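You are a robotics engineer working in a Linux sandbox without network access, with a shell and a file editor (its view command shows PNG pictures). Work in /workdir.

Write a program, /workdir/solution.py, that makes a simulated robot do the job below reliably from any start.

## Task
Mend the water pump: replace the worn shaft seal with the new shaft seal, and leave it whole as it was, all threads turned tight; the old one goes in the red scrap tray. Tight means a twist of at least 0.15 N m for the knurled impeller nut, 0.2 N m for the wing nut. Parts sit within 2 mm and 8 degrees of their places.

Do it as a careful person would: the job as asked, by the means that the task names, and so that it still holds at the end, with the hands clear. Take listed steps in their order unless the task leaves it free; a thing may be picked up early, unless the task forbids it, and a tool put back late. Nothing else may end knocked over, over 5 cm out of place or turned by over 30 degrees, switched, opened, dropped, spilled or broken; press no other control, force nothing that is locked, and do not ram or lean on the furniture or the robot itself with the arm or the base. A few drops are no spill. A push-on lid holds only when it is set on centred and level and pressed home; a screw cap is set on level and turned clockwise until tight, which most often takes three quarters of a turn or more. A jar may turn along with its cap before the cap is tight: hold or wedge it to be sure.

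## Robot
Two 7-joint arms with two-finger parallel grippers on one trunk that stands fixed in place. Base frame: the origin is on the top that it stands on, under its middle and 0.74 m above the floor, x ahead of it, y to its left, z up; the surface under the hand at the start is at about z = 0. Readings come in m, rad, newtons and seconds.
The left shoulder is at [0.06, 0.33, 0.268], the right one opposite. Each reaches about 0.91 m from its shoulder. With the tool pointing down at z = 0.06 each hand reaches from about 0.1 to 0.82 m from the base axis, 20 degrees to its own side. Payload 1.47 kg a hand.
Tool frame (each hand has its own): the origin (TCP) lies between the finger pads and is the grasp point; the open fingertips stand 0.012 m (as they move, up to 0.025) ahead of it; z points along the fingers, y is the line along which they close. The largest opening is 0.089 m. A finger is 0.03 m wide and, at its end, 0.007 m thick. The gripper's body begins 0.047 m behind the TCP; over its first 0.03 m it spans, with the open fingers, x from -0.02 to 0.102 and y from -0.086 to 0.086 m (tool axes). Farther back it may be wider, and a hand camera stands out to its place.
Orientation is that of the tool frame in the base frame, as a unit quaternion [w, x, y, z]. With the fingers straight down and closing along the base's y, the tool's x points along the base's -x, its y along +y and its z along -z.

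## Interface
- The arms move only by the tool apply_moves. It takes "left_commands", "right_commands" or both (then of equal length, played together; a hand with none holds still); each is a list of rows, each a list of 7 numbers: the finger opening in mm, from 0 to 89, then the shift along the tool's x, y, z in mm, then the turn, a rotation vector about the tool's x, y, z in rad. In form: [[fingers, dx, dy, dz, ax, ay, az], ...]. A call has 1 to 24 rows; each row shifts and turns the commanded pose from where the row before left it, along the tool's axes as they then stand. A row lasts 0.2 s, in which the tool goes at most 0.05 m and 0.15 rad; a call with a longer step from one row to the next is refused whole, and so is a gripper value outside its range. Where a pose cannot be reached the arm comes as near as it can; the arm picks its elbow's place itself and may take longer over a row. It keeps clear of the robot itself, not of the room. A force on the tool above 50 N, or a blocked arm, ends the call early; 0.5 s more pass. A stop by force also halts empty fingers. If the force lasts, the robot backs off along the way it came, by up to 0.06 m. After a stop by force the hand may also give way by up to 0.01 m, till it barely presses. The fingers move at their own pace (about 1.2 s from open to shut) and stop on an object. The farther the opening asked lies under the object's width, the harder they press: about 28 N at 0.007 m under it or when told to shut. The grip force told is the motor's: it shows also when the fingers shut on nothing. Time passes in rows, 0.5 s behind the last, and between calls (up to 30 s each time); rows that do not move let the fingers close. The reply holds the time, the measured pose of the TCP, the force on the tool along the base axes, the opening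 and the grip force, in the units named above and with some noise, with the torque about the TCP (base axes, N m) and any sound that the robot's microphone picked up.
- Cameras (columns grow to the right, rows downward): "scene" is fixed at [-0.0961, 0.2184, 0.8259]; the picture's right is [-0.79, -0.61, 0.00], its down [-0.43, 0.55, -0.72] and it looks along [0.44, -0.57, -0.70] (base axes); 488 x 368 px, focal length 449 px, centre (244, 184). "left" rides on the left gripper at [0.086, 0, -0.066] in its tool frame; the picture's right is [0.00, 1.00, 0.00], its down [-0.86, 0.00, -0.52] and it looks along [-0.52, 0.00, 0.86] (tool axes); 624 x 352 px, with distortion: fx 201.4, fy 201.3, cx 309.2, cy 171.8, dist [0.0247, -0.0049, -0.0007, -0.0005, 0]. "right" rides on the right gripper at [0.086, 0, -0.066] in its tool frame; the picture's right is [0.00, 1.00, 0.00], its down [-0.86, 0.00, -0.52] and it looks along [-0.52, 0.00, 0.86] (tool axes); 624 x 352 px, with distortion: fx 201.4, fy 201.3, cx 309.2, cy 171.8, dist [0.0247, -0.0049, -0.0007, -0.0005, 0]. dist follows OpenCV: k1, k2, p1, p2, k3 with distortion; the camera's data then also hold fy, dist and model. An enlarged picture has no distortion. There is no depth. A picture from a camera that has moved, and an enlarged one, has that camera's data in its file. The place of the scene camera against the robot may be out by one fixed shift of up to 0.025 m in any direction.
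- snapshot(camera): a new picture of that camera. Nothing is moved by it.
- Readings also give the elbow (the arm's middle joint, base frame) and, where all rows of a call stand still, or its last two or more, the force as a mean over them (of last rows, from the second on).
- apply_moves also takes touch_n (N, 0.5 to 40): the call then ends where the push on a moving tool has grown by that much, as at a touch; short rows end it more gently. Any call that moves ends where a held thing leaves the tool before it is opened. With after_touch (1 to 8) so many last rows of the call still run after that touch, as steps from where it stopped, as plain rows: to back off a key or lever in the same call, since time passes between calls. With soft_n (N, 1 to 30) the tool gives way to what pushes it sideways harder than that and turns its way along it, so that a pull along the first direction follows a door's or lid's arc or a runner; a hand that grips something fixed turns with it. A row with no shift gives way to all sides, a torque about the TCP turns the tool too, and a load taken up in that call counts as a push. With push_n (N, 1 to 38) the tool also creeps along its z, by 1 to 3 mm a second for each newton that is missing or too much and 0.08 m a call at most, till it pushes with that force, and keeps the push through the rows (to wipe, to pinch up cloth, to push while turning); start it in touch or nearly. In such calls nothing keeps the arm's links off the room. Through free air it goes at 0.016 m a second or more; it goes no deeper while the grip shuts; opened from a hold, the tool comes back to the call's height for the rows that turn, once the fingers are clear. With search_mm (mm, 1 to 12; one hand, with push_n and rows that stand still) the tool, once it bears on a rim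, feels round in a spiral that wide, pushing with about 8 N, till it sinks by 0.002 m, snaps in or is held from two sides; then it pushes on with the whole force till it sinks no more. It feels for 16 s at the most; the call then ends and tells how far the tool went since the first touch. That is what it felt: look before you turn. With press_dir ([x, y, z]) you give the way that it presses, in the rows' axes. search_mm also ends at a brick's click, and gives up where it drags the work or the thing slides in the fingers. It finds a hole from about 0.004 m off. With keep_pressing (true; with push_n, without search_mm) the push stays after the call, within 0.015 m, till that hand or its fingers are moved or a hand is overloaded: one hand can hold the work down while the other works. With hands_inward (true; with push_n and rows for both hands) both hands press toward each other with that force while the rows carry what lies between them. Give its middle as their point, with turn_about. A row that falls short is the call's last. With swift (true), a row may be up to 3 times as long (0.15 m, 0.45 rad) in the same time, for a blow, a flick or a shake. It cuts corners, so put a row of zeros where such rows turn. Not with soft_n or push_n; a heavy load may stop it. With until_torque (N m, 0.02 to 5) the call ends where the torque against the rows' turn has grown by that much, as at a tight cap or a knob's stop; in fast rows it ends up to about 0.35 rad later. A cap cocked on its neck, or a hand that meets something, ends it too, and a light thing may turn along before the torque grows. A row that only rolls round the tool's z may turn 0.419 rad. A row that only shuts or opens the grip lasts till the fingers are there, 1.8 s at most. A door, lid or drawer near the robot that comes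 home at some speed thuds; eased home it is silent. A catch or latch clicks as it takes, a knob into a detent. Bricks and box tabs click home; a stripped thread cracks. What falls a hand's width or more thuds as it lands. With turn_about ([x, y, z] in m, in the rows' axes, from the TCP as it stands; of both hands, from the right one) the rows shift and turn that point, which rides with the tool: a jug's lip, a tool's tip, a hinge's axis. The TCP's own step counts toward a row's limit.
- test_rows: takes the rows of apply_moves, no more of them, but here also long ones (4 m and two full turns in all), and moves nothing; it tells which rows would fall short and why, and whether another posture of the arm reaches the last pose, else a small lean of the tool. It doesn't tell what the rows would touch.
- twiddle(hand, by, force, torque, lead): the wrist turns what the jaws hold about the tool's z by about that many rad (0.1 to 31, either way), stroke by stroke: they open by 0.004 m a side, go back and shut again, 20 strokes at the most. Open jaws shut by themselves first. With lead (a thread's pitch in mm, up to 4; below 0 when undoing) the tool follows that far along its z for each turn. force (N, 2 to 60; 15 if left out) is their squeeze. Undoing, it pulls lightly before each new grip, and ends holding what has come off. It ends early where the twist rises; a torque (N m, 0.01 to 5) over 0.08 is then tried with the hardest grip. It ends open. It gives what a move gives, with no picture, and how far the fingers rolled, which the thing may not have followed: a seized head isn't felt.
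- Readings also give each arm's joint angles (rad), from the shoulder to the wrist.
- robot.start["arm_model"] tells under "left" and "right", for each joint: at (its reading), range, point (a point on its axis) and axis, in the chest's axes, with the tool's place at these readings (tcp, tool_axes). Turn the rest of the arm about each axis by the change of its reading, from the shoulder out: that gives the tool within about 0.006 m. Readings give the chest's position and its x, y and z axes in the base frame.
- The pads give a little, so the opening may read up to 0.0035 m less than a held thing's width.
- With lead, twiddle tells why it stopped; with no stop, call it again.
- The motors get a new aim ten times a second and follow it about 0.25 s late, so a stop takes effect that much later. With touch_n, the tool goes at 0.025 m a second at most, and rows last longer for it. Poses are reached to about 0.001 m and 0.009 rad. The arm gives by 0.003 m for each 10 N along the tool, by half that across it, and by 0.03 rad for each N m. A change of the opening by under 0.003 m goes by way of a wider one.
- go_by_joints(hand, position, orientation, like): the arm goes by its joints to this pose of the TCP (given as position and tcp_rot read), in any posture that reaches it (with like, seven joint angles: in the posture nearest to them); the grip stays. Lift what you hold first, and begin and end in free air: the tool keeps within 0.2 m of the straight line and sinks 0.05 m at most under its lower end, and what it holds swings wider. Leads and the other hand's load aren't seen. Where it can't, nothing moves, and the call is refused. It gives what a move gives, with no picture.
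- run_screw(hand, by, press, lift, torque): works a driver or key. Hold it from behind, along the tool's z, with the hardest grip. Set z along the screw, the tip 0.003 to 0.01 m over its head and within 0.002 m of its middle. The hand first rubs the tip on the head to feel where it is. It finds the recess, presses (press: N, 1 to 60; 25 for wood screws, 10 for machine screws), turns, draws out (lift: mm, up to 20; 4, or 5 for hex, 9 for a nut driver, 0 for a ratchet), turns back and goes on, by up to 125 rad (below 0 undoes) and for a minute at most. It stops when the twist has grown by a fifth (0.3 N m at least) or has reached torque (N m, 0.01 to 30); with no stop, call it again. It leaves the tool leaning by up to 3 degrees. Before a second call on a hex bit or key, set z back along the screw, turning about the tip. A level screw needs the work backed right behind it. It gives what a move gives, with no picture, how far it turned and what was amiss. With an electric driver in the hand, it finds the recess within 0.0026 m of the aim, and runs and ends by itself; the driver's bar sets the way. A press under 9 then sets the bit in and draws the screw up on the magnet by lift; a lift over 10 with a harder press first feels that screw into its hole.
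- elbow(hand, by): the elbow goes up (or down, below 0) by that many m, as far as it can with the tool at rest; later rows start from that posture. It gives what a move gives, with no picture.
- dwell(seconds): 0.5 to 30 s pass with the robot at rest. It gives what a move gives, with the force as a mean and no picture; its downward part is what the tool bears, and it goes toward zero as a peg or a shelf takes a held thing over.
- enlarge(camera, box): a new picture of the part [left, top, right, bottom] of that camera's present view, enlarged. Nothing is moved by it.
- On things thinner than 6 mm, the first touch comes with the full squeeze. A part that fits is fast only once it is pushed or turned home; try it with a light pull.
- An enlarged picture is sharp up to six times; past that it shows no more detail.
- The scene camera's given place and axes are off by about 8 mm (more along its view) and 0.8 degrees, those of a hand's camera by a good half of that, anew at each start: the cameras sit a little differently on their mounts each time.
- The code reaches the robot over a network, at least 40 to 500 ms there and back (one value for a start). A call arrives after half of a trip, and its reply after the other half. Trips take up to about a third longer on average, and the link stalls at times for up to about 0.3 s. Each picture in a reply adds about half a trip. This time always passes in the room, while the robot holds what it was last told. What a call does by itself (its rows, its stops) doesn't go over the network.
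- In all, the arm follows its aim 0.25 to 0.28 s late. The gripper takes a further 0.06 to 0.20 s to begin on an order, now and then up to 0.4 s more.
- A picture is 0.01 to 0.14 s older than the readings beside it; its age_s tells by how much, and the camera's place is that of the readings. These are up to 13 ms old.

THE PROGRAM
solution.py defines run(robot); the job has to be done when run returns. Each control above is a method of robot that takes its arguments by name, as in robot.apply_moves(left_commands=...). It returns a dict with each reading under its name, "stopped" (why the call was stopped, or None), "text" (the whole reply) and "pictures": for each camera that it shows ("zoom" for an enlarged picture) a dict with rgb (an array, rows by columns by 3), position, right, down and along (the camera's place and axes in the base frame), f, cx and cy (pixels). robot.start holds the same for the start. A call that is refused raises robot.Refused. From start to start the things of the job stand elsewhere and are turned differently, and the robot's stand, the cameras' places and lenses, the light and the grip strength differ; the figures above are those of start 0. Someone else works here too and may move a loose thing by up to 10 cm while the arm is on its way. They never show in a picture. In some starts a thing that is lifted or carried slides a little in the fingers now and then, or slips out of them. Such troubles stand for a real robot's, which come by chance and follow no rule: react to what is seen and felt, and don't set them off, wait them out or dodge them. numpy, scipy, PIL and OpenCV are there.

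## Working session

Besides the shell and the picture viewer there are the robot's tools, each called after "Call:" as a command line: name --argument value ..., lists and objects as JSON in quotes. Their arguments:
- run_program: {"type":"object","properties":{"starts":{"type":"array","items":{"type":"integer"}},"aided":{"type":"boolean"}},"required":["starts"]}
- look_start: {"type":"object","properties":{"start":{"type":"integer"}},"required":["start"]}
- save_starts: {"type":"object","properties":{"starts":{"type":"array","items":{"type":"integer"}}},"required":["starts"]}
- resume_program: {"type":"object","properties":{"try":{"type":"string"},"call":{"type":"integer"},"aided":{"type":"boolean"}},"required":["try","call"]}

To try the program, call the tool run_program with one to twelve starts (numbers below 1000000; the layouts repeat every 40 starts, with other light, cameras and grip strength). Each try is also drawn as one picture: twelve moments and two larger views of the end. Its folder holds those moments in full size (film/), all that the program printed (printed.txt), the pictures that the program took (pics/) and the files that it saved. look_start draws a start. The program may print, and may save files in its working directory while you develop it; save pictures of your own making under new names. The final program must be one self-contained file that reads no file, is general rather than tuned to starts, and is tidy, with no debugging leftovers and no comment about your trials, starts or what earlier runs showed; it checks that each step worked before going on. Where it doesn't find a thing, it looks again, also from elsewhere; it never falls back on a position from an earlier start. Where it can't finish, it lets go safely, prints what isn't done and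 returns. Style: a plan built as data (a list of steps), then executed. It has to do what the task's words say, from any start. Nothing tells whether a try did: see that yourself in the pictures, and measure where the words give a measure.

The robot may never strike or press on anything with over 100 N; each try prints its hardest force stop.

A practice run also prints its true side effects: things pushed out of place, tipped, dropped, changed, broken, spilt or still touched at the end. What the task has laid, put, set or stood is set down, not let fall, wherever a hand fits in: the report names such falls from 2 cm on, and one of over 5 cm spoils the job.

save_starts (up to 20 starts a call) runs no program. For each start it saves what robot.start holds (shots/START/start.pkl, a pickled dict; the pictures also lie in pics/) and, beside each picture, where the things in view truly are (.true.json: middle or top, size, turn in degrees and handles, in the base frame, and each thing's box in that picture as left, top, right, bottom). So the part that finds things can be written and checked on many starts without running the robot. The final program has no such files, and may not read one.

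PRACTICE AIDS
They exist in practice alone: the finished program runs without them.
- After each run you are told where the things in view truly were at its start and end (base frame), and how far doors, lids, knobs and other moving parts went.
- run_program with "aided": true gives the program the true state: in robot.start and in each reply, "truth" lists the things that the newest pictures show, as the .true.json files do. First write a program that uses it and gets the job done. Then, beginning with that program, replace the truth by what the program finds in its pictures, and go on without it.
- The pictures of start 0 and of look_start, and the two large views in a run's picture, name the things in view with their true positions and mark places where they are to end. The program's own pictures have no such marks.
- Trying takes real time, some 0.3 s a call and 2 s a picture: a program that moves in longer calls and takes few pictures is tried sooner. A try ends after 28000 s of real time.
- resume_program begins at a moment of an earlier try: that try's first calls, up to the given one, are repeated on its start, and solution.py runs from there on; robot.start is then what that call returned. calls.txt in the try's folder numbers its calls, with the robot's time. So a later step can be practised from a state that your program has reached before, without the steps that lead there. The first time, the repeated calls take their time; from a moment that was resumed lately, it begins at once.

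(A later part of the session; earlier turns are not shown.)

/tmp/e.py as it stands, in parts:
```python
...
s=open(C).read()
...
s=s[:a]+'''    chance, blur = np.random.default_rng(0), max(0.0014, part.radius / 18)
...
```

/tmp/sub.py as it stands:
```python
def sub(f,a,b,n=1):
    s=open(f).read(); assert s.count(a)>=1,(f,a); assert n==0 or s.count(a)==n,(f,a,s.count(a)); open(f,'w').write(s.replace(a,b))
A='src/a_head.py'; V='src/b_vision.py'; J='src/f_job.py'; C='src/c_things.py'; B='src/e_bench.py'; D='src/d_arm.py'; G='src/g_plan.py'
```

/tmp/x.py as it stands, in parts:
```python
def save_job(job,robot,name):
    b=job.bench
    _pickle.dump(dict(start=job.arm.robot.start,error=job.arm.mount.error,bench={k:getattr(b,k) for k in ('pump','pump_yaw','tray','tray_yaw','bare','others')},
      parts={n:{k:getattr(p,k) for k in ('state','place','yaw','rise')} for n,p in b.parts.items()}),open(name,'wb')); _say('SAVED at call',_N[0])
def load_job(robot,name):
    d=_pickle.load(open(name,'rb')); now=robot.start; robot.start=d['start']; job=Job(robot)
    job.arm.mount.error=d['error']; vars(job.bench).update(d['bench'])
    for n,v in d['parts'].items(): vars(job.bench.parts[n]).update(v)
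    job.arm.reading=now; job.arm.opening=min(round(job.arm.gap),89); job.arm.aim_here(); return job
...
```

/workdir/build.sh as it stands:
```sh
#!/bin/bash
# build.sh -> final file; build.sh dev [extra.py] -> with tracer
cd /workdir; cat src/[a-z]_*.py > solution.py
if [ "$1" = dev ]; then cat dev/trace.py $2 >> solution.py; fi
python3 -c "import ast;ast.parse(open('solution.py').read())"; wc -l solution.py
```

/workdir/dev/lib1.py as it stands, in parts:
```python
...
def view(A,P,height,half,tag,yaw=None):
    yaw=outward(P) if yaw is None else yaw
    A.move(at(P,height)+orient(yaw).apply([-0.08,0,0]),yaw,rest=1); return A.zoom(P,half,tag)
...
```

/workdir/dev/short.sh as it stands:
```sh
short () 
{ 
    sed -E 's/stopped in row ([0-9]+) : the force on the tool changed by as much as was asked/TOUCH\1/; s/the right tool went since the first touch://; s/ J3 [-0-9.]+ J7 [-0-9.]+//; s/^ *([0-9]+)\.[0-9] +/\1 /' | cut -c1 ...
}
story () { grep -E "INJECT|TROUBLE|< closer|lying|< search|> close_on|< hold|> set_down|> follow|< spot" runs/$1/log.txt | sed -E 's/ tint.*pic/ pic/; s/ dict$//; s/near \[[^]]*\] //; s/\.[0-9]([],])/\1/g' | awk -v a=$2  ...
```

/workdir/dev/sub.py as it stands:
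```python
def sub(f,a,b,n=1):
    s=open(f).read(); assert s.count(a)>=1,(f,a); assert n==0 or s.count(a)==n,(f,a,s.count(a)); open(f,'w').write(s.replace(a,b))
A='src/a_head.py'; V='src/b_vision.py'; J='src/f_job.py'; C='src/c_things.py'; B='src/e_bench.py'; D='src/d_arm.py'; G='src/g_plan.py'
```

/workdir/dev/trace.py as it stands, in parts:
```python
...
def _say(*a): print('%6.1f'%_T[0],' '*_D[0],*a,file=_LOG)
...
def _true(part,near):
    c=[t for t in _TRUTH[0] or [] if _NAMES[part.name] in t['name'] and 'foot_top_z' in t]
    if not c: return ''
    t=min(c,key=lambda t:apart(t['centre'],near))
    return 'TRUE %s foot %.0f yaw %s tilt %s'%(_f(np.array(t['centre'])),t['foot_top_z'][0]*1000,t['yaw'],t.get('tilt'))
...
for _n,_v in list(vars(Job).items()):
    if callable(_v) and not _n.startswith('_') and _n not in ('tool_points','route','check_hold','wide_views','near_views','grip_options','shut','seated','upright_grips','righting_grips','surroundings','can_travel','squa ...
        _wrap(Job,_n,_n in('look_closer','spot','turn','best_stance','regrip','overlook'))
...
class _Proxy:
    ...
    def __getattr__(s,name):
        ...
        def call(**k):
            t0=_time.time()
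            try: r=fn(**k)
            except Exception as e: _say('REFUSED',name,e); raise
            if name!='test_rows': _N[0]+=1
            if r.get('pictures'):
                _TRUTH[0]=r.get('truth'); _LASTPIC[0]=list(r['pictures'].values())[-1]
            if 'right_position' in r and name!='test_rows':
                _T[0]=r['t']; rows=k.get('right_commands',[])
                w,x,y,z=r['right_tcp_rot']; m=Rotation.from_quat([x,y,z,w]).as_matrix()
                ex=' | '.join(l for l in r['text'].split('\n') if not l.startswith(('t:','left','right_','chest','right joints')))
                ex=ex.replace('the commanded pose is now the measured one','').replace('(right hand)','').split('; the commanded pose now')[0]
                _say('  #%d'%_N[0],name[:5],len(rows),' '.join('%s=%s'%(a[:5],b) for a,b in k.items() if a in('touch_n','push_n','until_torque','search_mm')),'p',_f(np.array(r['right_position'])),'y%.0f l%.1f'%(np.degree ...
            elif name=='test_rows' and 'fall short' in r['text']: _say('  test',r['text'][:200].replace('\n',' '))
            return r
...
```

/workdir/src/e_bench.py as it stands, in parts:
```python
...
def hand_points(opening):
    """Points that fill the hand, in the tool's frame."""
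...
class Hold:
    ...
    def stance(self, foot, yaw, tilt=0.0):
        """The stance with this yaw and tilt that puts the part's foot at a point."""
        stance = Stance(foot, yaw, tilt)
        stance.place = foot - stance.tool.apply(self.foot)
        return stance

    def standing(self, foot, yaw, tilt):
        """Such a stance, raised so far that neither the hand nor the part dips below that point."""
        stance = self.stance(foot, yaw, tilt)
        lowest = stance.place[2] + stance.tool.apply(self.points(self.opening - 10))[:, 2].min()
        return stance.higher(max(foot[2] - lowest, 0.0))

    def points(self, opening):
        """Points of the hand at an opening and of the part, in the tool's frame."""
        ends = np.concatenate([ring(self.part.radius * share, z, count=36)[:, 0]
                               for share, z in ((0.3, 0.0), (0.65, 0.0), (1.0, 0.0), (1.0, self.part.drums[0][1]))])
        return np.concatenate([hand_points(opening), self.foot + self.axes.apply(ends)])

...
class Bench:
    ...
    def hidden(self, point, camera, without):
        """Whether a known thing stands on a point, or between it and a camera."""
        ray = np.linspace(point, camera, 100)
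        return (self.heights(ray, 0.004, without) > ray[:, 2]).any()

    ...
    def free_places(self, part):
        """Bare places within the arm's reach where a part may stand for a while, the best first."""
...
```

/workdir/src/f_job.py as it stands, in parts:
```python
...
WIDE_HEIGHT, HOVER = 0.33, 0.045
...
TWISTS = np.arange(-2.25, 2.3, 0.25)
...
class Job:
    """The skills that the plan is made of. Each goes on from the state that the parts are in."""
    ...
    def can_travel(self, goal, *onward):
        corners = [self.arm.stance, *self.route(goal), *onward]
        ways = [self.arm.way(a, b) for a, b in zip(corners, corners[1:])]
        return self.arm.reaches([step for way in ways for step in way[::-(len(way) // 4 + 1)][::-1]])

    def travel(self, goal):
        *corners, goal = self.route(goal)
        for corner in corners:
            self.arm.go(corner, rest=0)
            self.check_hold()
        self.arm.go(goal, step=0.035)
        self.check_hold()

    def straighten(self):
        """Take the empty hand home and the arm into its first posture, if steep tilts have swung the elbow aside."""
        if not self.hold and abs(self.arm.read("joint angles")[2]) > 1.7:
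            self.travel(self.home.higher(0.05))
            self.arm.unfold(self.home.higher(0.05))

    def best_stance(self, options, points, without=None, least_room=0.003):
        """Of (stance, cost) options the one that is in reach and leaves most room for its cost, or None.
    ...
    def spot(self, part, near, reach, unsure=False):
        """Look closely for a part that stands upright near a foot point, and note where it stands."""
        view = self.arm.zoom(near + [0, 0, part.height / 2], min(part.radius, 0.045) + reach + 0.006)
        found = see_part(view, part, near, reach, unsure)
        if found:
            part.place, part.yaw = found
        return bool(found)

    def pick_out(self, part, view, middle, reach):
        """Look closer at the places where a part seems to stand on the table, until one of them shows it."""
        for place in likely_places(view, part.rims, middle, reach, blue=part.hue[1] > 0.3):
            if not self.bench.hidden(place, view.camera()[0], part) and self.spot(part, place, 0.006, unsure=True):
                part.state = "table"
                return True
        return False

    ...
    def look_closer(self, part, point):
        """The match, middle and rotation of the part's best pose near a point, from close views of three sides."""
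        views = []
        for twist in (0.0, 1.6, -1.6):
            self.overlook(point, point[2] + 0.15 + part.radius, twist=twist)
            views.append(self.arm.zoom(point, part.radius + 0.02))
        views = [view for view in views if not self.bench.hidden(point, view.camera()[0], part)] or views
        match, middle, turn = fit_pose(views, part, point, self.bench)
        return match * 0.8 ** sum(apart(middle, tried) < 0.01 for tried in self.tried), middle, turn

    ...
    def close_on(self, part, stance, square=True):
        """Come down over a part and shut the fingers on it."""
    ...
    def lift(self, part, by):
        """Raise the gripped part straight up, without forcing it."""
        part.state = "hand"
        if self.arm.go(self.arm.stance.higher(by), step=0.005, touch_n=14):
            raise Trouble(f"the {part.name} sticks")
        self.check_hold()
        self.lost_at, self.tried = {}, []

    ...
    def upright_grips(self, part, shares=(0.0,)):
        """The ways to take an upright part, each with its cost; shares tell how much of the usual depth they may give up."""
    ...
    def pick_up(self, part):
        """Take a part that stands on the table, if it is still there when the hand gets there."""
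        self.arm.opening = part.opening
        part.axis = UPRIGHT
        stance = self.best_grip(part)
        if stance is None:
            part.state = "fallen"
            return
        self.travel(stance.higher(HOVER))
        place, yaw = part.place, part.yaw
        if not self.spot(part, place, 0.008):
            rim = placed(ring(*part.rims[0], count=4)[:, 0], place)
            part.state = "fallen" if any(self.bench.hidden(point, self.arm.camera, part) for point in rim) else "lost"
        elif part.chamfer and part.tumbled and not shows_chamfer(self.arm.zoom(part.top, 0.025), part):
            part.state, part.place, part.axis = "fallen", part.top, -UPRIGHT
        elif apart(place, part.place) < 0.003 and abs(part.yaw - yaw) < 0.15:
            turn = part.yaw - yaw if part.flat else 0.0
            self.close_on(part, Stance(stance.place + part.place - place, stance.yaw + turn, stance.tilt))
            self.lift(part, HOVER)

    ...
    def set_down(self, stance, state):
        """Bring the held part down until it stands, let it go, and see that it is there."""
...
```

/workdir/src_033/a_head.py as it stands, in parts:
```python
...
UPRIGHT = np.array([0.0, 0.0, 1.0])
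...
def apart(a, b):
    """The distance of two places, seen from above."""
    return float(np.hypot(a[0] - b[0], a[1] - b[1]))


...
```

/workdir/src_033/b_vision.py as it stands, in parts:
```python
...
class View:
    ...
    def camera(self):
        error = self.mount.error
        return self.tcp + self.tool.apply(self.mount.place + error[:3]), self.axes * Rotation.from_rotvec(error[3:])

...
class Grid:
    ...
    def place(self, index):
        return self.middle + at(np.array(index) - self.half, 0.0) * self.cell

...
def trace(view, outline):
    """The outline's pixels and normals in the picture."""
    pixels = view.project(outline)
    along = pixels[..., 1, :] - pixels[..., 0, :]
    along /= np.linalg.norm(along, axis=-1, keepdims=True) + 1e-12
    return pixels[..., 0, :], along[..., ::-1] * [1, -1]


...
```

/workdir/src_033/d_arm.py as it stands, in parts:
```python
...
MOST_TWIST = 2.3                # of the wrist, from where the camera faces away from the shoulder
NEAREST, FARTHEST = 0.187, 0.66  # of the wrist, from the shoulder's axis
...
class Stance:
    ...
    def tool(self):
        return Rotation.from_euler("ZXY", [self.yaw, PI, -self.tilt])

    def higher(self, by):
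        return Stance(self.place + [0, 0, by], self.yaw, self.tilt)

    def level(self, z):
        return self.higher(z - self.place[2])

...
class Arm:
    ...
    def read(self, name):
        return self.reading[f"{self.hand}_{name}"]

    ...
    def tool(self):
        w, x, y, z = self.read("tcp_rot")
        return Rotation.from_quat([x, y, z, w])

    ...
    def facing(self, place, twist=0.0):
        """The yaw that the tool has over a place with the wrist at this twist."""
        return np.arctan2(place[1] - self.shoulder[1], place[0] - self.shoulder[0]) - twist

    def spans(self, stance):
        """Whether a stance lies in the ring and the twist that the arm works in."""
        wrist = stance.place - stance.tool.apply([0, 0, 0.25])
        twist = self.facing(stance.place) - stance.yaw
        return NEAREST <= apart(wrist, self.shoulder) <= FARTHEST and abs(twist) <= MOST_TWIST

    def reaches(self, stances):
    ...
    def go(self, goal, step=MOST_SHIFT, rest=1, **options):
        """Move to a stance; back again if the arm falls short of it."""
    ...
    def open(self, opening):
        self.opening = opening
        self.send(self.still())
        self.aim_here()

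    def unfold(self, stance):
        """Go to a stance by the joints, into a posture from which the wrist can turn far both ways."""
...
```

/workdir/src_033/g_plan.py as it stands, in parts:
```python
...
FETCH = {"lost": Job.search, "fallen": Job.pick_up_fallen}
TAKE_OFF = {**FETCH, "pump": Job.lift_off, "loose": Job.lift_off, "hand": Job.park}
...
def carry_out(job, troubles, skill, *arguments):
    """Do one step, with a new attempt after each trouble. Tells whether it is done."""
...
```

```bash
cd /workdir; . dev/short.sh; story 034_start72 330 800 | head -60; grep -h STANDS runs/034_start*/log.txt | short
```

```text
331 < spot knurled nut True [253, -170, 104] yaw 0.0 TRUE [253, -170, 110] foot 104 yaw -90.0 tilt 0  pic 19
331 > close_on knurled nut S([253, -169, 132] y-92 t0)
338 < hold [0, -0, 28] gap 22.0
422 > set_down S([280, -36, 28] y39 t0) table
433 < spot knurled nut True [280, -35, 0] yaw 130.9 TRUE [280, -36, 6] foot 0 yaw -13.0 tilt 0  pic 20
433 > follow impeller
437 < spot impeller True [253, -170, 88] yaw 0.0 TRUE [253, -170, 96] foot 88 yaw -90.0 tilt 0  pic 21
437 > close_on impeller S([253, -169, 121] y0 t0)
443 < hold [0, 0, 34] gap 22.1
446 > set_down S([140, -32, 34] y75 t0) table
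446 INJECT impeller off [-31, 60, 163]
452 !! TROUBLE the impeller has left the fingers
456 > follow impeller
457 < spot impeller False [198, -82, 0] yaw 44.9   pic 23
457 < spot impeller False [198, -82, 0] yaw 44.9 TRUE [268, -87, 16] foot -4 yaw -44.0 tilt 14  pic 24
462 < spot impeller False [198, -82, 0] yaw 44.9 TRUE [268, -87, 16] foot -4 yaw -44.0 tilt 14  pic 26
462 < spot impeller True [268, -84, 0] yaw 44.9 TRUE [268, -87, 16] foot -4 yaw -44.0 tilt 14 pic 27
462 < search table [268, -84, 0] axis [0, 0, 1000] rise 0.000
462 > follow worn seal
466 < spot worn seal True [253, -170, 76] yaw 0.0 TRUE [253, -170, 82] foot 76 yaw -90.0 tilt 0  pic 28
466 > close_on worn seal S([253, -169, 103] y0 t0)
473 < hold [-0, 0, 27] gap 24.8
478 > set_down S([313, -374, 31] y-61 t0) tray
490 < spot worn seal True [314, -375, 4] yaw -61.1 TRUE [315, -376, 10] foot 4 yaw -151.0 tilt 0  pic 30
490 > follow new seal
499 < spot new seal True [152, -199, 0] yaw 0.0 TRUE [153, -200, 6] foot 0 yaw -61.0 tilt 0  pic 31
499 > close_on new seal S([142, -196, 30] y-17 t-44)
506 < hold [-13, -0, 29] gap 24.7
509 > set_down S([166, -60, 30] y24 t-44) table
523 < spot new seal True [175, -56, 0] yaw 41.3 TRUE [176, -57, 6] foot 0 yaw -20.0 tilt 0  pic 32
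531 < spot new seal True [175, -56, 0] yaw 41.3 TRUE [176, -57, 6] foot 0 yaw -20.0 tilt 0  pic 33
531 > close_on new seal S([175, -56, 27] y81 t0)
538 < hold [0, -0, 27] gap 25.0
559 < spot new seal True [253, -169, 76] yaw 0.6 TRUE [253, -170, 82] foot 76 yaw -60.0 tilt 0  pic 36
559 > follow impeller
564 < spot impeller True [265, -89, 0] yaw 44.9 TRUE [268, -87, 16] foot -4 yaw -44.0 tilt 14  pic 37
569 < spot impeller True [263, -89, 0] yaw 44.9 TRUE [268, -87, 16] foot -4 yaw -44.0 tilt 14  pic 38
569 > close_on impeller S([270, -81, 35] y49 t13)
575 !! TROUBLE the hand met something over the impeller
578 > follow impeller
583 < spot impeller True [267, -91, 0] yaw 44.9 TRUE [272, -89, 16] foot -4 yaw -45.0 tilt 15  pic 39
594 > close_on impeller S([274, -84, 34] y45 t26)
598 !! TROUBLE the hand met something over the impeller
602 > follow impeller
607 < spot impeller False [267, -91, 0] yaw 44.9   pic 41
607 < spot impeller True [272, -87, 0] yaw 44.9 TRUE [274, -89, 16] foot -4 yaw -45.0 tilt 15 pic 42
607 < search table [272, -87, 0] axis [0, 0, 1000] rise 0.000
613 < spot impeller False [272, -87, 0] yaw 44.9 TRUE [274, -89, 16] foot -4 yaw -45.0 tilt 15  pic 43
617 < spot impeller False [272, -87, 0] yaw 44.9   pic 45
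617 < spot impeller True [272, -87, 0] yaw 44.9 TRUE [274, -89, 16] foot -4 yaw -45.0 tilt 15 pic 46
617 < search table [272, -87, 0] axis [0, 0, 1000] rise 0.000
624 < spot impeller False [272, -87, 0] yaw 44.9 TRUE [274, -89, 16] foot -4 yaw -45.0 tilt 15  pic 47
628 < spot impeller False [272, -87, 0] yaw 44.9   pic 49
628 < spot impeller True [272, -87, 0] yaw 44.9 TRUE [274, -89, 16] foot -4 yaw -45.0 tilt 15 pic 50
628 < search table [272, -87, 0] axis [0, 0, 1000] rise 0.000
635 < spot impeller False [272, -87, 0] yaw 44.9 TRUE [274, -89, 16] foot -4 yaw -45.0 tilt 15  pic 51
639 < spot impeller False [272, -87, 0] yaw 44.9   pic 53
639 < spot impeller True [272, -87, 0] yaw 44.9 TRUE [274, -89, 16] foot -4 yaw -45.0 tilt 15 pic 54
639 < search table [272, -87, 0] axis [0, 0, 1000] rise 0.000
646 < spot impeller False [272, -87, 0] yaw 44.9 TRUE [274, -89, 16] foot -4 yaw -45.0 tilt 15  pic 55
544 STANDS new seal 0.69 [0.56 0.35 0.24 0.26 0.16] pic 34
```

```bash
cd /workdir && . dev/short.sh; story 034_start76 330 900 | head -50
```

```text
407 > set_down S([119, 112, 28] y82 t0) table
407 INJECT knurled nut off [-8, 36, 165]
411 !! TROUBLE the knurled nut has left the fingers
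415 > follow knurled nut
416 < spot knurled nut False [183, 2, 0] yaw 126.6 TRUE [123, 81, 6] foot 0 yaw 9.0 tilt 0  pic 24
416 < spot knurled nut False [183, 2, 0] yaw 126.6 TRUE [123, 81, 6] foot 0 yaw 9.0 tilt 0  pic 25
416 < spot knurled nut True [123, 81, 0] yaw 126.6 TRUE [123, 81, 6] foot 0 yaw 9.0 tilt 0 pic 26
416 < search table [123, 81, 0] axis [0, 0, 1000] rise 0.000
416 > follow impeller
420 < spot impeller True [202, -70, 88] yaw 0.0 TRUE [203, -70, 96] foot 88 yaw -90.0 tilt 0  pic 27
420 > close_on impeller S([203, -69, 121] y-0 t0)
426 < hold [-0, -0, 33] gap 22.0
428 > set_down S([364, -320, 33] y2 t0) table
441 < spot impeller True [363, -320, 0] yaw 1.9 TRUE [363, -321, 8] foot 0 yaw -88.0 tilt 0  pic 28
441 > follow worn seal
446 < spot worn seal True [202, -70, 76] yaw 0.0 TRUE [203, -70, 82] foot 76 yaw -90.0 tilt 0  pic 29
446 > close_on worn seal S([203, -69, 103] y-0 t0)
452 < hold [-0, -0, 27] gap 24.9
457 > set_down S([260, -210, 31] y-3 t0) tray
467 < spot worn seal True [260, -209, 4] yaw -2.6 TRUE [261, -209, 10] foot 4 yaw -98.0 tilt 0  pic 31
467 > follow new seal
472 < spot new seal True [296, -99, 0] yaw 0.0 TRUE [297, -100, 6] foot 0 yaw -80.0 tilt 0  pic 32
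472 > close_on new seal S([303, -105, 27] y-42 t0)
478 < hold [-9, -0, 27] gap 24.9
481 > set_down S([108, 153, 27] y84 t0) table
495 < spot new seal True [108, 145, 0] yaw 125.8 TRUE [108, 145, 6] foot 0 yaw 46.0 tilt 0  pic 33
499 < spot new seal True [108, 145, 0] yaw 125.8 TRUE [108, 145, 6] foot 0 yaw 46.0 tilt 0  pic 34
499 > close_on new seal S([108, 145, 27] y84 t0)
506 < hold [-0, -0, 27] gap 24.7
511 INJECT new seal on [-8, 54, 157]
516 !! TROUBLE the new seal has left the fingers
520 > follow new seal
523 < spot new seal False [198, -41, 0] yaw 15.6 TRUE [-322, 595, -734] foot -740 yaw 148.0 tilt 180  pic 36
527 < spot new seal False [198, -41, 0] yaw 15.6 TRUE [-322, 595, -734] foot -740 yaw 148.0 tilt 180  pic 38
532 < spot new seal False [198, -41, 0] yaw 15.6 TRUE [-322, 595, -734] foot -740 yaw 148.0 tilt 180  pic 40
532 lying () TRUE [-322, 595, -734] foot -740 yaw 148.0 tilt 180 pic 40
572 lying ([256, -123, 21]) TRUE [-322, 595, -734] foot -740 yaw 148.0 tilt 180 pic 43
603 < closer 0.25 [256, -120, 19] tilt 23 TRUE [-322, 595, -734] foot -740 yaw 148.0 tilt 180 pic 46
617 lying () TRUE [-322, 595, -734] foot -740 yaw 148.0 tilt 180 pic 49
646 < spot new seal False [198, -41, 0] yaw 15.6 TRUE [-322, 595, -734] foot -740 yaw 148.0 tilt 180  pic 51
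650 < spot new seal False [198, -41, 0] yaw 15.6 TRUE [-322, 595, -734] foot -740 yaw 148.0 tilt 180  pic 53
650 < spot new seal False [198, -41, 0] yaw 15.6 TRUE [-322, 595, -734] foot -740 yaw 148.0 tilt 180  pic 54
655 < spot new seal False [198, -41, 0] yaw 15.6 TRUE [-322, 595, -734] foot -740 yaw 148.0 tilt 180  pic 56
655 < spot new seal False [198, -41, 0] yaw 15.6 TRUE [-322, 595, -734] foot -740 yaw 148.0 tilt 180  pic 57
655 lying ([82, 220, 16],[188, 186, 27]) TRUE [-322, 595, -734] foot -740 yaw 148.0 tilt 180 pic 57
697 < closer 0.10 [79, 221, 9] tilt 15 TRUE [-322, 595, -734] foot -740 yaw 148.0 tilt 180 pic 60
712 < closer 0.21 [191, 189, 24] tilt 91 TRUE [-322, 595, -734] foot -740 yaw 148.0 tilt 180 pic 63
719 < spot new seal False [198, -41, 0] yaw 15.6 TRUE [-322, 595, -734] foot -740 yaw 148.0 tilt 180  pic 65
722 < spot new seal False [198, -41, 0] yaw 15.6 TRUE [-322, 595, -734] foot -740 yaw 148.0 tilt 180  pic 67
728 < spot new seal False [198, -41, 0] yaw 15.6 TRUE [-322, 595, -734] foot -740 yaw 148.0 tilt 180  pic 69
```

```bash
cd /workdir && cat > /tmp/e3.py <<'EOF'
exec(open('dev/sub.py').read())
sub(J,'''            if not self.bench.hidden(place, view.camera()[0], part) and self.spot(part, place, 0.006, unsure=True):
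                part.state = "table"
''','''            if self.tries_at(place) or self.bench.hidden(place, view.camera()[0], part):
                continue
            if self.spot(part, place, 0.006, unsure=True):
                part.state = "table"
''')
sub(J,'''    def pick_out(self, part, view, middle, reach):''','''    def tries_at(self, place):
        return sum(apart(place, tried) < 0.01 for tried in self.tried)

    def pick_out(self, part, view, middle, reach):''')
sub(J,'0.8 ** sum(apart(middle, tried) < 0.01 for tried in self.tried)','0.8 ** self.tries_at(middle)')
sub(J,'''        place, yaw = part.place, part.yaw
        if not self.spot(part, place, 0.008):
''','''        place, yaw = part.place, part.yaw
        self.tried += [place] * part.tumbled
        if not self.spot(part, place, 0.008):
''')
sub(J,'''            turn = part.yaw - yaw if part.flat else 0.0
''','''            part.state, turn = "lost", part.yaw - yaw if part.flat else 0.0
''')
EOF
python3 /tmp/e3.py
cat > dev/x3.py <<'EOF'

def dev_run(robot):
    job=load_job(robot,JOBFILE); p=job.bench.parts['impeller']; arm=job.arm
    GET={**FETCH,"table":Job.pick_up}
    def do(*a): _say('DONE',carry_out(job,(Trouble,robot.Refused),*a))
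    do(Job.follow,'impeller',GET); do(Job.follow,'impeller',TAKE_OFF)
    for rep in range(2):
        arm.opening=p.opening; p.axis=UPRIGHT
        st=job.best_stance([(s,c) for s,c in job.upright_grips(p) if s.tilt>.5],hand_points(p.opening),p)
        job.travel(st.higher(HOVER)); job.close_on(p,st); job.lift(p,HOVER); h=job.hold
        st=job.best_stance([(h.standing(pl,arm.facing(pl,tw),np.radians(-74)),abs(tw)+k*.1) for k,pl in enumerate(islice(job.bench.free_places(p),10)) for tw in TWISTS],h.points(33))
        job.set_down(st,'table'); save_job(job,'job%d.pkl'%_N[0]); _say('SAVED',_N[0],p.state)
        do(Job.follow,'impeller',TAKE_OFF); _say('RESULT',p.state,_true(p,p.place))
EOF
grep SAVED runs/034_start72/log.txt | head -3; (cat dev/x3.py; echo "JOBFILE='/workdir/runs/034_start72/'+'JF'") > /tmp/x.py; sed -n 1,3p runs/034_start72/calls.txt; wc -l runs/034_start72/calls.txt; grep -c "  #" runs/034_start72/log.txt; ls runs/034_start72/*.pkl | grep job
```

```text
 456.2   SAVED 208
 602.7   SAVED 300
 613.3   SAVED 309
1 4.2 s apply_moves
2 7.3 s go_by_joints
3 8.2 s apply_moves
492 runs/034_start72/calls.txt
340
runs/034_start72/job208.pkl
runs/034_start72/job300.pkl
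runs/034_start72/job309.pkl
runs/034_start72/job317.pkl
runs/034_start72/job325.pkl
runs/034_start72/job333.pkl
runs/034_start72/job341.pkl
runs/034_start72/job352.pkl
runs/034_start72/job380.pkl
runs/034_start72/job389.pkl
runs/034_start72/job397.pkl
runs/034_start72/job405.pkl
runs/034_start72/job413.pkl
runs/034_start72/job425.pkl
```

```bash
cd /workdir && sed -n 208p runs/034_start72/calls.txt; sed -i 's/JF/job208.pkl/' /tmp/x.py; ./build.sh dev /tmp/x.py
```

```text
208 433.2 s apply_moves
1946 solution.py
```

Call:
resume_program --try "034_start72" --call 208 --aided true

```text
start 72: the program crashed; ended at 542 s after 86 calls; force stops 0; side effects: none; picture: runs/035_start72/film.png
truly, at the start (base frame, m): new shaft seal middle [0.153, -0.2, 0.006], turned -61.0 degrees; pump cover middle [0.253, -0.17, 0.116], turned -90.0 degrees; knurled impeller nut middle [0.253, -0.17, 0.11], turned -90.0 degrees; wing nut middle [0.253, -0.108, 0.12], turned -90.0 degrees; wing nut middle [0.253, -0.232, 0.12], turned -90.0 degrees; red scrap tray top [0.313, -0.374, 0.004], turned 29.0 degrees; leaflet middle [0.558, -0.184, 0.133], turned -99.0 degrees; water pump body middle [0.258, -0.17, 0.06], turned -90.0 degrees; creased slot liner middle [0.337, -0.592, 0.039], turned -90.0 degrees; scrap tray middle [0.313, -0.374, 0.016], turned 29.0 degrees; creased slot liner middle [0.291, -0.592, 0.039], turned -90.0 degrees; creased slot liner middle [0.337, -0.648, 0.039], turned -90.0 degrees; creased slot liner middle [0.245, -0.592, 0.039], turned -90.0 degrees; creased slot liner middle [0.291, -0.648, 0.039], turned -90.0 degrees; creased slot liner middle [0.245, -0.648, 0.039], turned -90.0 degrees; liner rack middle [0.268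, -0.62, 0.015], turned -90.0 degrees
truly, at the end (base frame, m): new shaft seal middle [0.153, -0.2, 0.006], turned -61.0 degrees; brass impeller middle [0.295, 0.015, 0.008], turned -58.0 degrees; pump cover middle [0.141, 0.124, 0.02], turned -10.0 degrees; knurled impeller nut middle [0.281, -0.035, 0.006], turned -14.0 degrees; wing nut middle [0.322, -0.015, 0.01], turned -170.0 degrees; wing nut middle [0.337, -0.059, 0.01], turned 47.0 degrees; red scrap tray top [0.313, -0.374, 0.004], turned 29.0 degrees; fuse cover middle [0.238, 0.225, 0.015], turned -90.0 degrees; three-eared end shield middle [0.347, 0.285, 0.014], turned -90.0 degrees; water pump body middle [0.257, -0.17, 0.06], turned -90.0 degrees; small wound stator middle [0.233, 0.315, 0.019], turned -90.0 degrees; leaflet middle [0.558, -0.184, 0.133], turned -99.0 degrees; ventilator frame middle [0.293, 0.47, 0.033], turned -90.0 degrees; seal card middle [0.213, -0.34, 0.002], turned -90.0 degrees; scrap tray middle [0.313, -0.374, 0.016], turned 29.0 degrees; leaflet middle [0.627, 0.47, 0.133], turned -90.0 degrees
Trouble: the hand does not get where it has to look.
Trouble: a pose is out of reach.
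Trouble: a pose is out of reach.
Trouble: a pose is out of reach.
Trouble: a pose is out of reach.
Trouble: a pose is out of reach.
Traceback (most recent call last):
  File "solution.py", line 1930, in run
    try: (globals().get('dev_run') or _run)(_Proxy(robot))
         ~~~~~~~~~~~~~~~~~~~~~~~~~~~~~~~~~~^^^^^^^^^^^^^^^
  File "solution.py", line 1942, in dev_run
    job.travel(st.higher(HOVER)); job.close_on(p,st); job.lift(p,HOVER); h=job.hold
                                  ~~~~~~~~~~~~^^^^^^
  File "solution.py", line 1838, in w
    try: r=fn(self,*a,**k)
           ~~^^^^^^^^^^^^^
  File "solution.py", line 1401, in close_on
    self.shut(part, stance, square)
    ~~~~~~~~~^^^^^^^^^^^^^^^^^^^^^^
  File "solution.py", line 1411, in shut
    raise Trouble(f"the fingers did not get the {part.name}")
<run_path>.Trouble: the fingers did not get the impeller
```

```bash
cd /workdir; grep -n " 456.2 s" runs/034_start72/calls.txt; awk '{print $4}' runs/034_start72/calls.txt | sort | uniq -c; . dev/short.sh; head -60 runs/035_start72/log.txt | short 200 | head -50
```

```text
224:224 456.2 s apply_moves
    339 apply_moves
     91 enlarge
      1 go_by_joints
      5 snapshot
     56 test_rows
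0 > follow impeller dict
0 SAVED 0
0 > search impeller
0 > travel S([188.9, -100.0, 270.0] y61 t0)
432 #1 apply 8  p [186.5, -101.3, 270.8] y61 l0.4 F [-0.6, -0.1, -0.4] T 0.01 w31.6 g0 
432 > pick_out_on_pump impeller
432 < spot impeller near [253.0, -169.9, 88.0] True [252.7, -169.8, 88.0] yaw 44.9 TRUE [253.0, -170.0, 96.0] foot 88 yaw -90.0 tilt 0 tint -1.10 match [0.7  0.72] pic 1
432 < pick_out_on_pump True
432 < search loose [252.7, -169.8, 88.0] axis [0.0, 0.0, 1000.0] rise 0.000
432 DONE True
432 > follow impeller dict
432 > lift_off impeller
432 > grip_on_pump impeller 0.691
432 > see_on_pump impeller 0.691 0.003
432 > travel S([253.0, -169.9, 160.0] y0 t0)
436 #4 apply 9  p [252.0, -170.8, 158.8] y-0 l0.5 F [-0.3, 0.4, 0.6] T 0.0 w32.8 g0 
436 < spot impeller near [253.0, -169.9, 88.0] True [253.0, -170.3, 88.0] yaw 44.9 TRUE [253.0, -170.0, 96.0] foot 88 yaw -90.0 tilt 0  pic 2
436 < see_on_pump True
436 > close_on impeller S([253.0, -169.9, 121.2] y0 t0)
438 #6 apply 5 touch=6 p [252.7, -169.9, 141.2] y0 l0.5 F [-0.4, 0.2, 0.2] T -0.01 w32.8 g0 
439 #7 apply 1  p [252.7, -169.9, 141.2] y0 l0.4 F [0.1, -0.9, 0.0] T -0.05 w32.8 g0 
441 #8 apply 5 touch=6 p [252.3, -170.3, 119.4] y0 l0.4 F [-0.1, 0.3, 0.2] T -0.01 w32.8 g0 
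442 #9 apply 2  p [253.0, -169.7, 120.9] y0 l0.2 F [-0.5, 0.2, -0.3] T 0.03 w22.0 g27 
442 < hold [-0.0, 0.0, 32.9] gap 22.0
442 < grip_on_pump True
442 > lift impeller 0.037
445 #10 apply 9 touch=14 p [253.4, -170.1, 158.6] y0 l0.2 F [0.0, 0.0, -0.5] T 0.04 w22.0 g28 
445 > park impeller
445 < best_stance S([140.1, -32.0, 32.9] y75 t0)
445 > set_down S([140.1, -32.0, 32.9] y75 t0) table
445 > travel S([140.1, -32.0, 52.9] y75 t0)
446 #11 apply 1  p [254.2, -169.8, 162.3] y0 l0.2 F [0.2, -0.2, -1.2] T 0.0 w22.0 g28 
449 #12 apply 10  p [140.7, -30.9, 162.8] y75 l0.5 F [-0.4, -0.3, -1.1] T 0.01 w22.0 g27 
451 #13 apply 5  p [141.4, -31.8, 53.9] y75 l0.3 F [0.5, -0.4, -1.3] T -0.03 w22.0 g28 
452 #14 apply 1  p [140.2, -31.7, 53.1] y75 l0.1 F [0.5, 0.0, -1.0] T 0.0 w22.0 g28 
453 #15 apply 3 touch=3 p [139.5, -31.7, 41.0] y75 l0.2 F [-0.6, 0.6, -1.5] T -0.06 w22.0 g29 
455 #16 apply 11 touch=2.5 p [139.5, -31.9, 32.8] y75 l0.2 F [-1.3, -0.7, -1.0] T 0.02 w22.0 g28 TOUCH6
455 > let_go table [139.5, -32.0, 0.0]
456 #17 apply 1  p [139.5, -31.9, 32.8] y75 l0.2 F [-0.2, 0.8, 0.2] T 0.02 w33.2 g0 
458 #18 apply 4  p [139.1, -31.6, 78.4] y75 l0.0 F [-0.2, 0.5, -0.6] T 0.01 w33.2 g0 
458 < spot impeller near [139.5, -32.0, 0.0] True [139.9, -31.4, 0.0] yaw 120.2 TRUE [140.0, -31.0, 8.0] foot 0 yaw -15.0 tilt 0  pic 3
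458 DONE True
458 < best_stance S([142.1, -27.3, 37.4] y61 t30)
458 > travel S([142.1, -27.3, 82.4] y61 t30)
460 #20 apply 4  p [142.6, -26.6, 82.5] y60 l14.3 F [-0.3, 0.3, 1.5] T 0.04 w33.2 g0 
461 #21 apply 3  p [142.4, -26.9, 82.1] y60 l29.6 F [-0.3, -0.1, -0.1] T 0.02 w33.2 g0 
461 > close_on impeller S([142.1, -27.3, 37.4] y61 t30)
464 #22 apply 7 touch=6 p [142.2, -26.9, 56.9] y60 l29.6 F [0.7, -0.2, 0.2] T 0.0 w33.2 g0 
464 #23 apply 1  p [142.9, -26.1, 58.2] y61 l30.2 F [-0.8, 0.2, 0.0] T 0.01 w33.2 g0 
466 #24 apply 5 touch=6 p [142.0, -27.7, 37.5] y61 l30.3 F [0.3, -0.2, -0.8] T -0.01 w33.2 g0 
```

```bash
cd /workdir && . dev/short.sh; sed -i "s/if name!='test_rows': _N\[0\]+=1/_N[0]+=1/" dev/trace.py; awk '$1>466' runs/035_start72/log.txt | grep -vE "pick_out|> travel" | sed -E 's/ F \[.*T [-0-9.]+//' | cut -c1-230 | head -60
```

```text
 466.7     #24 apply 5 touch=6 p [142.0, -27.7, 37.5] y61 l30.3 w33.2 g0 J3 0.6 J7 0.3 
 468.4     #25 apply 2  p [142.8, -27.0, 37.6] y61 l30.2 w22.1 g28 J3 0.6 J7 0.3 
 468.4  < hold [14.4, -0.0, 35.1] gap 22.1
 468.4  > lift impeller 0.045
 471.3     #26 apply 11 touch=14 p [142.5, -27.3, 82.6] y61 l30.2 w22.1 g28 J3 0.6 J7 0.2 
 471.3  < best_stance S([303.3, 27.6, 31.8] y40 t-74)
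 471.3  > set_down S([303.3, 27.6, 31.8] y40 t-74) table
 473.1      #27 apply 2  p [141.9, -26.5, 135.4] y61 l30.2 w22.1 g28 J3 0.6 J7 0.2 
 474.2      #28 apply 2  p [142.5, -26.1, 134.7] y61 l14.5 w22.1 g28 J3 0.6 J7 0.1 
 476.4      #29 apply 7  p [303.1, 28.2, 134.6] y41 l14.2 w22.1 g28 J3 0.6 J7 0.3 
 480.3      #30 apply 8  p [303.4, 29.3, 134.9] y40 l73.9 w22.1 g28 J3 -0.7 J7 2.9 
 482.0      #31 apply 4  p [302.4, 28.3, 51.6] y40 l73.8 w22.1 g28 J3 0.2 J7 3.1 
 482.9     #32 apply 1  p [303.6, 27.1, 52.2] y40 l74.3 w22.1 g28 J3 0.2 J7 3.1 
 484.3     #33 apply 3 touch=3 p [304.1, 27.0, 40.3] y40 l74.2 w22.1 g28 J3 0.3 J7 3.1 
 486.5     #34 apply 11 touch=2.5 p [304.0, 27.6, 30.8] y40 l74.1 w22.1 g28 J3 0.3 J7 3.1 stopped in row 8 : the force on the tool changed by as much as was asked
 486.5   > let_go table [332.7, 52.1, 0.0]
 487.8      #35 apply 1  p [304.1, 27.6, 31.0] y40 l74.3 w33.1 g0 J3 0.3 J7 3.1 
 489.4      #36 apply 4  p [305.4, 28.5, 76.0] y40 l74.3 w33.1 g0 J3 0.3 J7 3.0 
 489.4   < spot impeller near [332.7, 52.1, 0.0] False [332.7, 52.1, 0.0] yaw 99.9 TRUE [326.0, 44.0, 31.0] foot -9 yaw -50.0 tilt 105  pic 4
 489.4  SAVED 37 lost
 489.4  > follow impeller dict
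 489.4   SAVED 37
 489.4   > search impeller
 491.8        #38 apply 5  p [305.2, 25.7, 267.2] y40 l74.1 w33.1 g0 J3 0.2 J7 2.7 
 494.2        #39 apply 8  p [304.9, 27.5, 269.5] y40 l14.4 w33.1 g0 J3 1.4 J7 2.7 
 495.9        #40 apply 5  p [322.4, 35.9, 268.3] y54 l0.4 w33.1 g0 J3 1.7 J7 2.5 
 495.9     > tries_at [295.1, 16.1, 0.0]
 495.9     < tries_at 0
 495.9     < spot impeller near [295.1, 16.1, 0.0] False [332.7, 52.1, 0.0] yaw 99.9 TRUE [295.0, 15.0, 8.0] foot 0 yaw -58.0 tilt 180  pic 6
 495.9     > tries_at [281.5, -33.5, 0.0]
 495.9     < tries_at 0
 495.9     > tries_at [204.7, 112.1, 0.0]
 495.9     < tries_at 0
 495.9     > tries_at [335.9, -55.1, 0.0]
 495.9     < tries_at 0
 495.9       test right hand would fall short: row 2, 3, 4 (row 2: joint 6, 7 at its end (1 is at the shoulder); short by 0.003 m and 0.07 rad; another posture of the arm reaches the last pose)
 495.9       test right hand would fall short: row 2, 3 (row 2: joint 6, 7 at its end (1 is at the shoulder); short by 0.005 m and 0.227 rad; another posture of the arm reaches the last pose)
 495.9       test right hand would fall short: row 2, 3, 4 (row 2: joint 6, 7 at its end (1 is at the shoulder); short by 0.002 m and 0.07 rad; another posture of the arm reaches the last pose)
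 495.9       test right hand would fall short: row 3, 4 (row 3: joint 6, 7 at its end (1 is at the shoulder); short by 0.002 m and 0.105 rad; another posture of the arm reaches the last pose)
 495.9       test right hand would fall short: row 2, 3, 4 (row 2: joint 6, 7 at its end (1 is at the shoulder); short by 0.005 m and 0.262 rad; another posture of the arm reaches the last pose)
 495.9       test right hand would fall short: row 2, 3, 4 (row 2: joint 6, 7 at its end (1 is at the shoulder); short by 0.003 m and 0.07 rad; another posture of the arm reaches the last pose)
 495.9       test right hand would fall short: row 2, 3 (row 2: joint 6, 7 at its end (1 is at the shoulder); short by 0.023 m and 0.436 rad; another posture of the arm reaches the last pose)
 495.9     !! TROUBLE the hand does not get where it has to look
 495.9  > recover
 499.5     #43 apply 1  p [322.5, 35.8, 268.2] y54 l0.4 w33.1 g0 J3 1.7 J7 2.5 
 500.8     #44 apply 1  p [322.5, 35.8, 268.1] y54 l0.4 w43.1 g0 J3 1.7 J7 2.5 
 500.8  > follow impeller dict
 500.8   SAVED 44
 502.9      #45 apply 9  p [310.4, -121.2, 377.4] y10 l0.4 w43.0 g0 J3 1.3 J7 3.1 right hand out of reach, approached as far as the arm can: row 7 (row 7: joint 6, 7 at its end (1 is at the shoulder); short by 0.013 m and 0.052 ra
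 504.9      #46 apply 6  p [322.9, 36.7, 265.5] y54 l0.4 w43.3 g0 J3 1.9 J7 2.6 
 504.9    !! TROUBLE a pose is out of reach
 504.9  > recover
 505.8     #47 apply 1  p [322.8, 36.7, 265.4] y54 l0.2 w42.8 g0 J3 1.9 J7 2.6 
 507.0     #48 apply 1  p [322.8, 36.7, 265.4] y54 l0.2 w52.9 g0 J3 1.9 J7 2.6 
 507.0  > follow impeller dict
 507.0   SAVED 48
 509.1      #49 apply 9  p [309.6, -123.8, 376.1] y9 l0.6 w52.9 g0 J3 1.2 J7 3.1 right hand out of reach, approached as far as the arm can: row 7 (row 7: joint 6, 7 at its end (1 is at the shoulder); short by 0.01 m and 0.035 rad)
 511.0      #50 apply 6  p [322.6, 38.0, 264.2] y55 l0.9 w53.2 g0 J3 1.9 J7 2.6 
 511.0    !! TROUBLE a pose is out of reach
 511.0  > recover
```

```bash
cd /workdir && cat > /tmp/e4.py <<'EOF'
exec(open('dev/sub.py').read())
sub(D,'''        """Whether a stance lies in the ring and the twist that the arm works in."""
        wrist = stance.place - stance.tool.apply([0, 0, 0.25])
        twist = self.facing(stance.place) - stance.yaw
        return NEAREST <= apart(wrist, self.shoulder) <= FARTHEST and abs(twist) <= MOST_TWIST
''','''        """Whether a stance lies in the ring and the twist that the arm works in, with the tool not in line with the arm."""
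        wrist = stance.place - stance.tool.apply([0, 0, 0.25])
        twist = abs(self.facing(stance.place) - stance.yaw)
        return NEAREST <= apart(wrist, self.shoulder) <= FARTHEST and 0.6 * (stance.tilt < -0.95) <= twist <= MOST_TWIST
''')
sub(J,'''        """Take the empty hand home and the arm into its first posture, if steep tilts have swung the elbow aside."""
        if not self.hold and abs(self.arm.read("joint angles")[2]) > 1.7:
            self.travel(self.home.higher(0.05))
            self.arm.unfold(self.home.higher(0.05))
''','''        """Take the empty hand home and the arm into its first posture, if steep tilts have swung the elbow or wrist round."""
        arm, high = self.arm, self.home.higher(0.05)
        if not self.hold and max(abs(arm.read("joint angles")[k]) for k in (2, 4)) > 1.7:
            if self.can_travel(high):
                self.travel(high)
            else:
                arm.go(arm.stance.level(high.place[2]))
            arm.unfold(high)
''')
sub('dev/trace.py',"'tool_points',","'tool_points','tries_at',")
sub('dev/trace.py',"'J3 %.1f J7 %.1f'%(r['right_joint angles'][2],r['right_joint angles'][6])","'J3 %.1f J5 %.1f J7 %.1f'%tuple(r['right_joint angles'][2::2])")
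sub('dev/short.sh','s/ J3 [-0-9.]+ J7 [-0-9.]+//','s/ J3 [-0-9.]+( J5 [-0-9.]+)? J7 [-0-9.]+//')
EOF
python3 /tmp/e4.py; grep -n " 489.4 s" runs/035_start72/calls.txt; ls runs/035_start72/job*
cat > dev/x4.py <<'EOF'

def dev_run(robot):
    job=load_job(robot,JOBFILE); p=job.bench.parts['impeller']; arm=job.arm
    def do(*a): _say('DONE',carry_out(job,(Trouble,robot.Refused),*a))
    for rep in range(REPS):
        do(Job.follow,'impeller',TAKE_OFF); _say('RESULT',p.state,_true(p,p.place))
        if p.state!='table' or rep==REPS-1: return
        job.straighten(); arm.opening=p.opening; p.axis=UPRIGHT
        st=job.best_stance([(s,c) for s,c in job.upright_grips(p) if s.tilt>.5],hand_points(p.opening),p)
        job.travel(st.higher(HOVER)); job.close_on(p,st); job.lift(p,HOVER); h=job.hold
        st=job.best_stance([(h.standing(pl,arm.facing(pl,tw),np.radians(-74)),abs(tw)+abs(k-4*rep)*.1) for k,pl in enumerate(islice(job.bench.free_places(p),10)) for tw in TWISTS],h.points(33))
        job.set_down(st,'table')
EOF
(cat dev/x4.py; echo "JOBFILE,REPS='/workdir/runs/035_start72/job37.pkl',3") > /tmp/x.py; ./build.sh dev /tmp/x.py
```

```text
248:248 489.4 s apply_moves
runs/035_start72/job0.pkl
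runs/035_start72/job37.pkl
runs/035_start72/job44.pkl
runs/035_start72/job48.pkl
runs/035_start72/job52.pkl
runs/035_start72/job56.pkl
runs/035_start72/job60.pkl
1949 solution.py
```

Call:
resume_program --try "035_start72" --call 248 --aided true

```text
start 72: the program ran to its end; ended at 954 s after 249 calls; force stops 0; side effects: none; picture: runs/036_start72/film.png
truly, at the start (base frame, m): new shaft seal middle [0.153, -0.2, 0.006], turned -61.0 degrees; pump cover middle [0.253, -0.17, 0.116], turned -90.0 degrees; knurled impeller nut middle [0.253, -0.17, 0.11], turned -90.0 degrees; wing nut middle [0.253, -0.108, 0.12], turned -90.0 degrees; wing nut middle [0.253, -0.232, 0.12], turned -90.0 degrees; red scrap tray top [0.313, -0.374, 0.004], turned 29.0 degrees; leaflet middle [0.558, -0.184, 0.133], turned -99.0 degrees; water pump body middle [0.258, -0.17, 0.06], turned -90.0 degrees; creased slot liner middle [0.337, -0.592, 0.039], turned -90.0 degrees; scrap tray middle [0.313, -0.374, 0.016], turned 29.0 degrees; creased slot liner middle [0.291, -0.592, 0.039], turned -90.0 degrees; creased slot liner middle [0.337, -0.648, 0.039], turned -90.0 degrees; creased slot liner middle [0.245, -0.592, 0.039], turned -90.0 degrees; creased slot liner middle [0.291, -0.648, 0.039], turned -90.0 degrees; creased slot liner middle [0.245, -0.648, 0.039], turned -90.0 degrees; liner rack middle [0.268, -0.62, 0.015], turned -90.0 degrees
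truly, at the end (base frame, m): new shaft seal middle [0.153, -0.2, 0.006], turned -61.0 degrees; brass impeller middle [0.309, 0.074, 0.008], turned -126.0 degrees; pump cover middle [0.141, 0.124, 0.02], turned -10.0 degrees; knurled impeller nut middle [0.281, -0.035, 0.006], turned -14.0 degrees; wing nut middle [0.322, -0.015, 0.01], turned -170.0 degrees; wing nut middle [0.337, -0.059, 0.01], turned 47.0 degrees; worn shaft seal middle [0.253, -0.17, 0.082], turned -90.0 degrees; red scrap tray top [0.313, -0.374, 0.004], turned 29.0 degrees; water pump body middle [0.257, -0.17, 0.06], turned -90.0 degrees; fuse cover middle [0.238, 0.225, 0.015], turned -90.0 degrees; leaflet middle [0.558, -0.184, 0.133], turned -99.0 degrees; three-eared end shield middle [0.347, 0.285, 0.014], turned -90.0 degrees; small wound stator middle [0.233, 0.315, 0.019], turned -90.0 degrees; ventilator frame middle [0.293, 0.47, 0.033], turned -90.0 degrees; leaflet middle [0.627, 0.47, 0.133], turned -90.0 degrees
Trouble: a pose is out of reach.
```

```bash
cd /workdir; . dev/short.sh; grep -E "RESULT|TROUBLE|< closer|< search|> close_on|< hold|> set_down|go_by|SAVED" runs/036_start72/log.txt | short 150; grep -B6 -A3 "TROUBLE" runs/036_start72/log.txt | sed -E 's/ F \[.*T [-0-9.]+//' | cut -c1-250
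```

```text
0 SAVED 0
497 !! TROUBLE a pose is out of reach
499 SAVED 7
505 #10 go_by 0  p [299.7, -150.0, 399.4] y-0 l0.3 F [0.6, 0.3, -0.5] T 0.01 w43.1 g0 
541 < closer 0.66 [299.3, 17.1, 6.0] tilt 176 TRUE [299.0, 17.0, 8.0] foot 0 yaw -58.0 tilt 180 pic 9
541 < search fallen [299.4, 17.7, 16.8] axis [-6.8, -75.5, -997.1] rise 0.000
557 > close_on impeller S([302.0, 11.7, 26.8] y-65 t26)
564 < hold [-1.0, -0.0, 12.8] gap 65.5
567 > set_down S([150.9, -27.2, 37.2] y204 t-72) table
587 SAVED 52
597 < search table [157.9, -26.0, 0.0] axis [-896.8, -394.5, 200.1] rise 0.000
597 RESULT table TRUE [158.0, -26.0, 8.0] foot 0 yaw 13.0 tilt 0
601 > close_on impeller S([159.3, -21.5, 37.4] y72 t30)
608 < hold [15.3, -0.0, 33.7] gap 21.8
611 > set_down S([306.5, 78.2, 31.8] y-46 t-74) table
631 SAVED 77
641 #81 go_by 0  p [300.1, -149.9, 399.9] y0 l0.4 F [0.2, 1.3, -0.1] T 0.02 w33.2 g0 
674 < closer 0.44 [326.3, 59.3, 34.4] tilt 92 TRUE [327.0, 59.0, 32.0] foot -13 yaw -133.0 tilt 90 pic 20
733 < closer 0.45 [326.3, 59.0, 34.3] tilt 90 TRUE [327.0, 59.0, 32.0] foot -13 yaw -133.0 tilt 90 pic 39
775 < closer 0.43 [326.9, 58.9, 31.8] tilt 89 TRUE [327.0, 59.0, 32.0] foot -13 yaw -133.0 tilt 90 pic 52
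843 < search fallen [332.1, 53.5, 32.9] axis [-726.8, 686.9, -0.9] rise 0.000
869 > close_on impeller S([326.4, 59.0, 46.5] y137 t20)
876 < hold [-2.6, -0.0, 15.4] gap 65.0
879 > set_down S([152.5, -26.5, 25.3] y204 t-70) table
892 RESULT table TRUE [136.0, -33.0, 8.0] foot 0 yaw -32.0 tilt 0
902 > close_on impeller S([138.3, -28.6, 37.4] y61 t30)
908 < hold [14.8, -0.0, 34.4] gap 22.1
911 > set_down S([313.5, 84.2, 31.8] y-60 t-74) table
929 SAVED 233
939 #237 go_by 0  p [299.6, -150.1, 400.1] y-0 l0.1 F [-0.2, 0.2, 0.0] T 0.0 w33.0 g0 
952 < search table [309.4, 74.6, 0.0] axis [-481.5, 841.9, -243.8] rise 0.000
952 RESULT table TRUE [309.0, 74.0, 8.0] foot 0 yaw -126.0 tilt 180
   0.0   SAVED 0
   0.0   > travel S([300.1, -150.0, 400.0] y0 t0)
 491.3      #2 apply 7  p [306.9, 25.0, 398.3] y40 l73.9 w33.2 g0 J3 0.3 J5 -2.0 J7 2.3 
 493.6      #3 apply 8  p [304.6, 26.3, 400.5] y40 l14.6 w33.2 g0 J3 1.5 J5 -2.4 J7 2.9 
 495.4      #4 apply 8  p [310.2, -97.1, 396.8] y13 l5.3 w33.2 g0 J3 1.3 J5 -2.6 J7 3.1 right hand out of reach, approached as far as the arm can: row 5 (row 5: joint 6, 7 at its end (1 is at the shoulder); short by 0.008 m and 0.035 rad)
 497.1      #5 apply 5  p [304.5, 27.8, 399.8] y41 l14.2 w33.2 g0 J3 1.5 J5 -2.4 J7 2.8 
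 497.1    !! TROUBLE a pose is out of reach
 497.1  > recover
 498.0     #6 apply 1  p [304.5, 27.6, 399.9] y40 l14.3 w33.2 g0 J3 1.5 J5 -2.4 J7 2.9 
 499.4     #7 apply 1  p [304.5, 27.6, 399.8] y40 l14.3 w43.1 g0 J3 1.5 J5 -2.4 J7 2.9 
```

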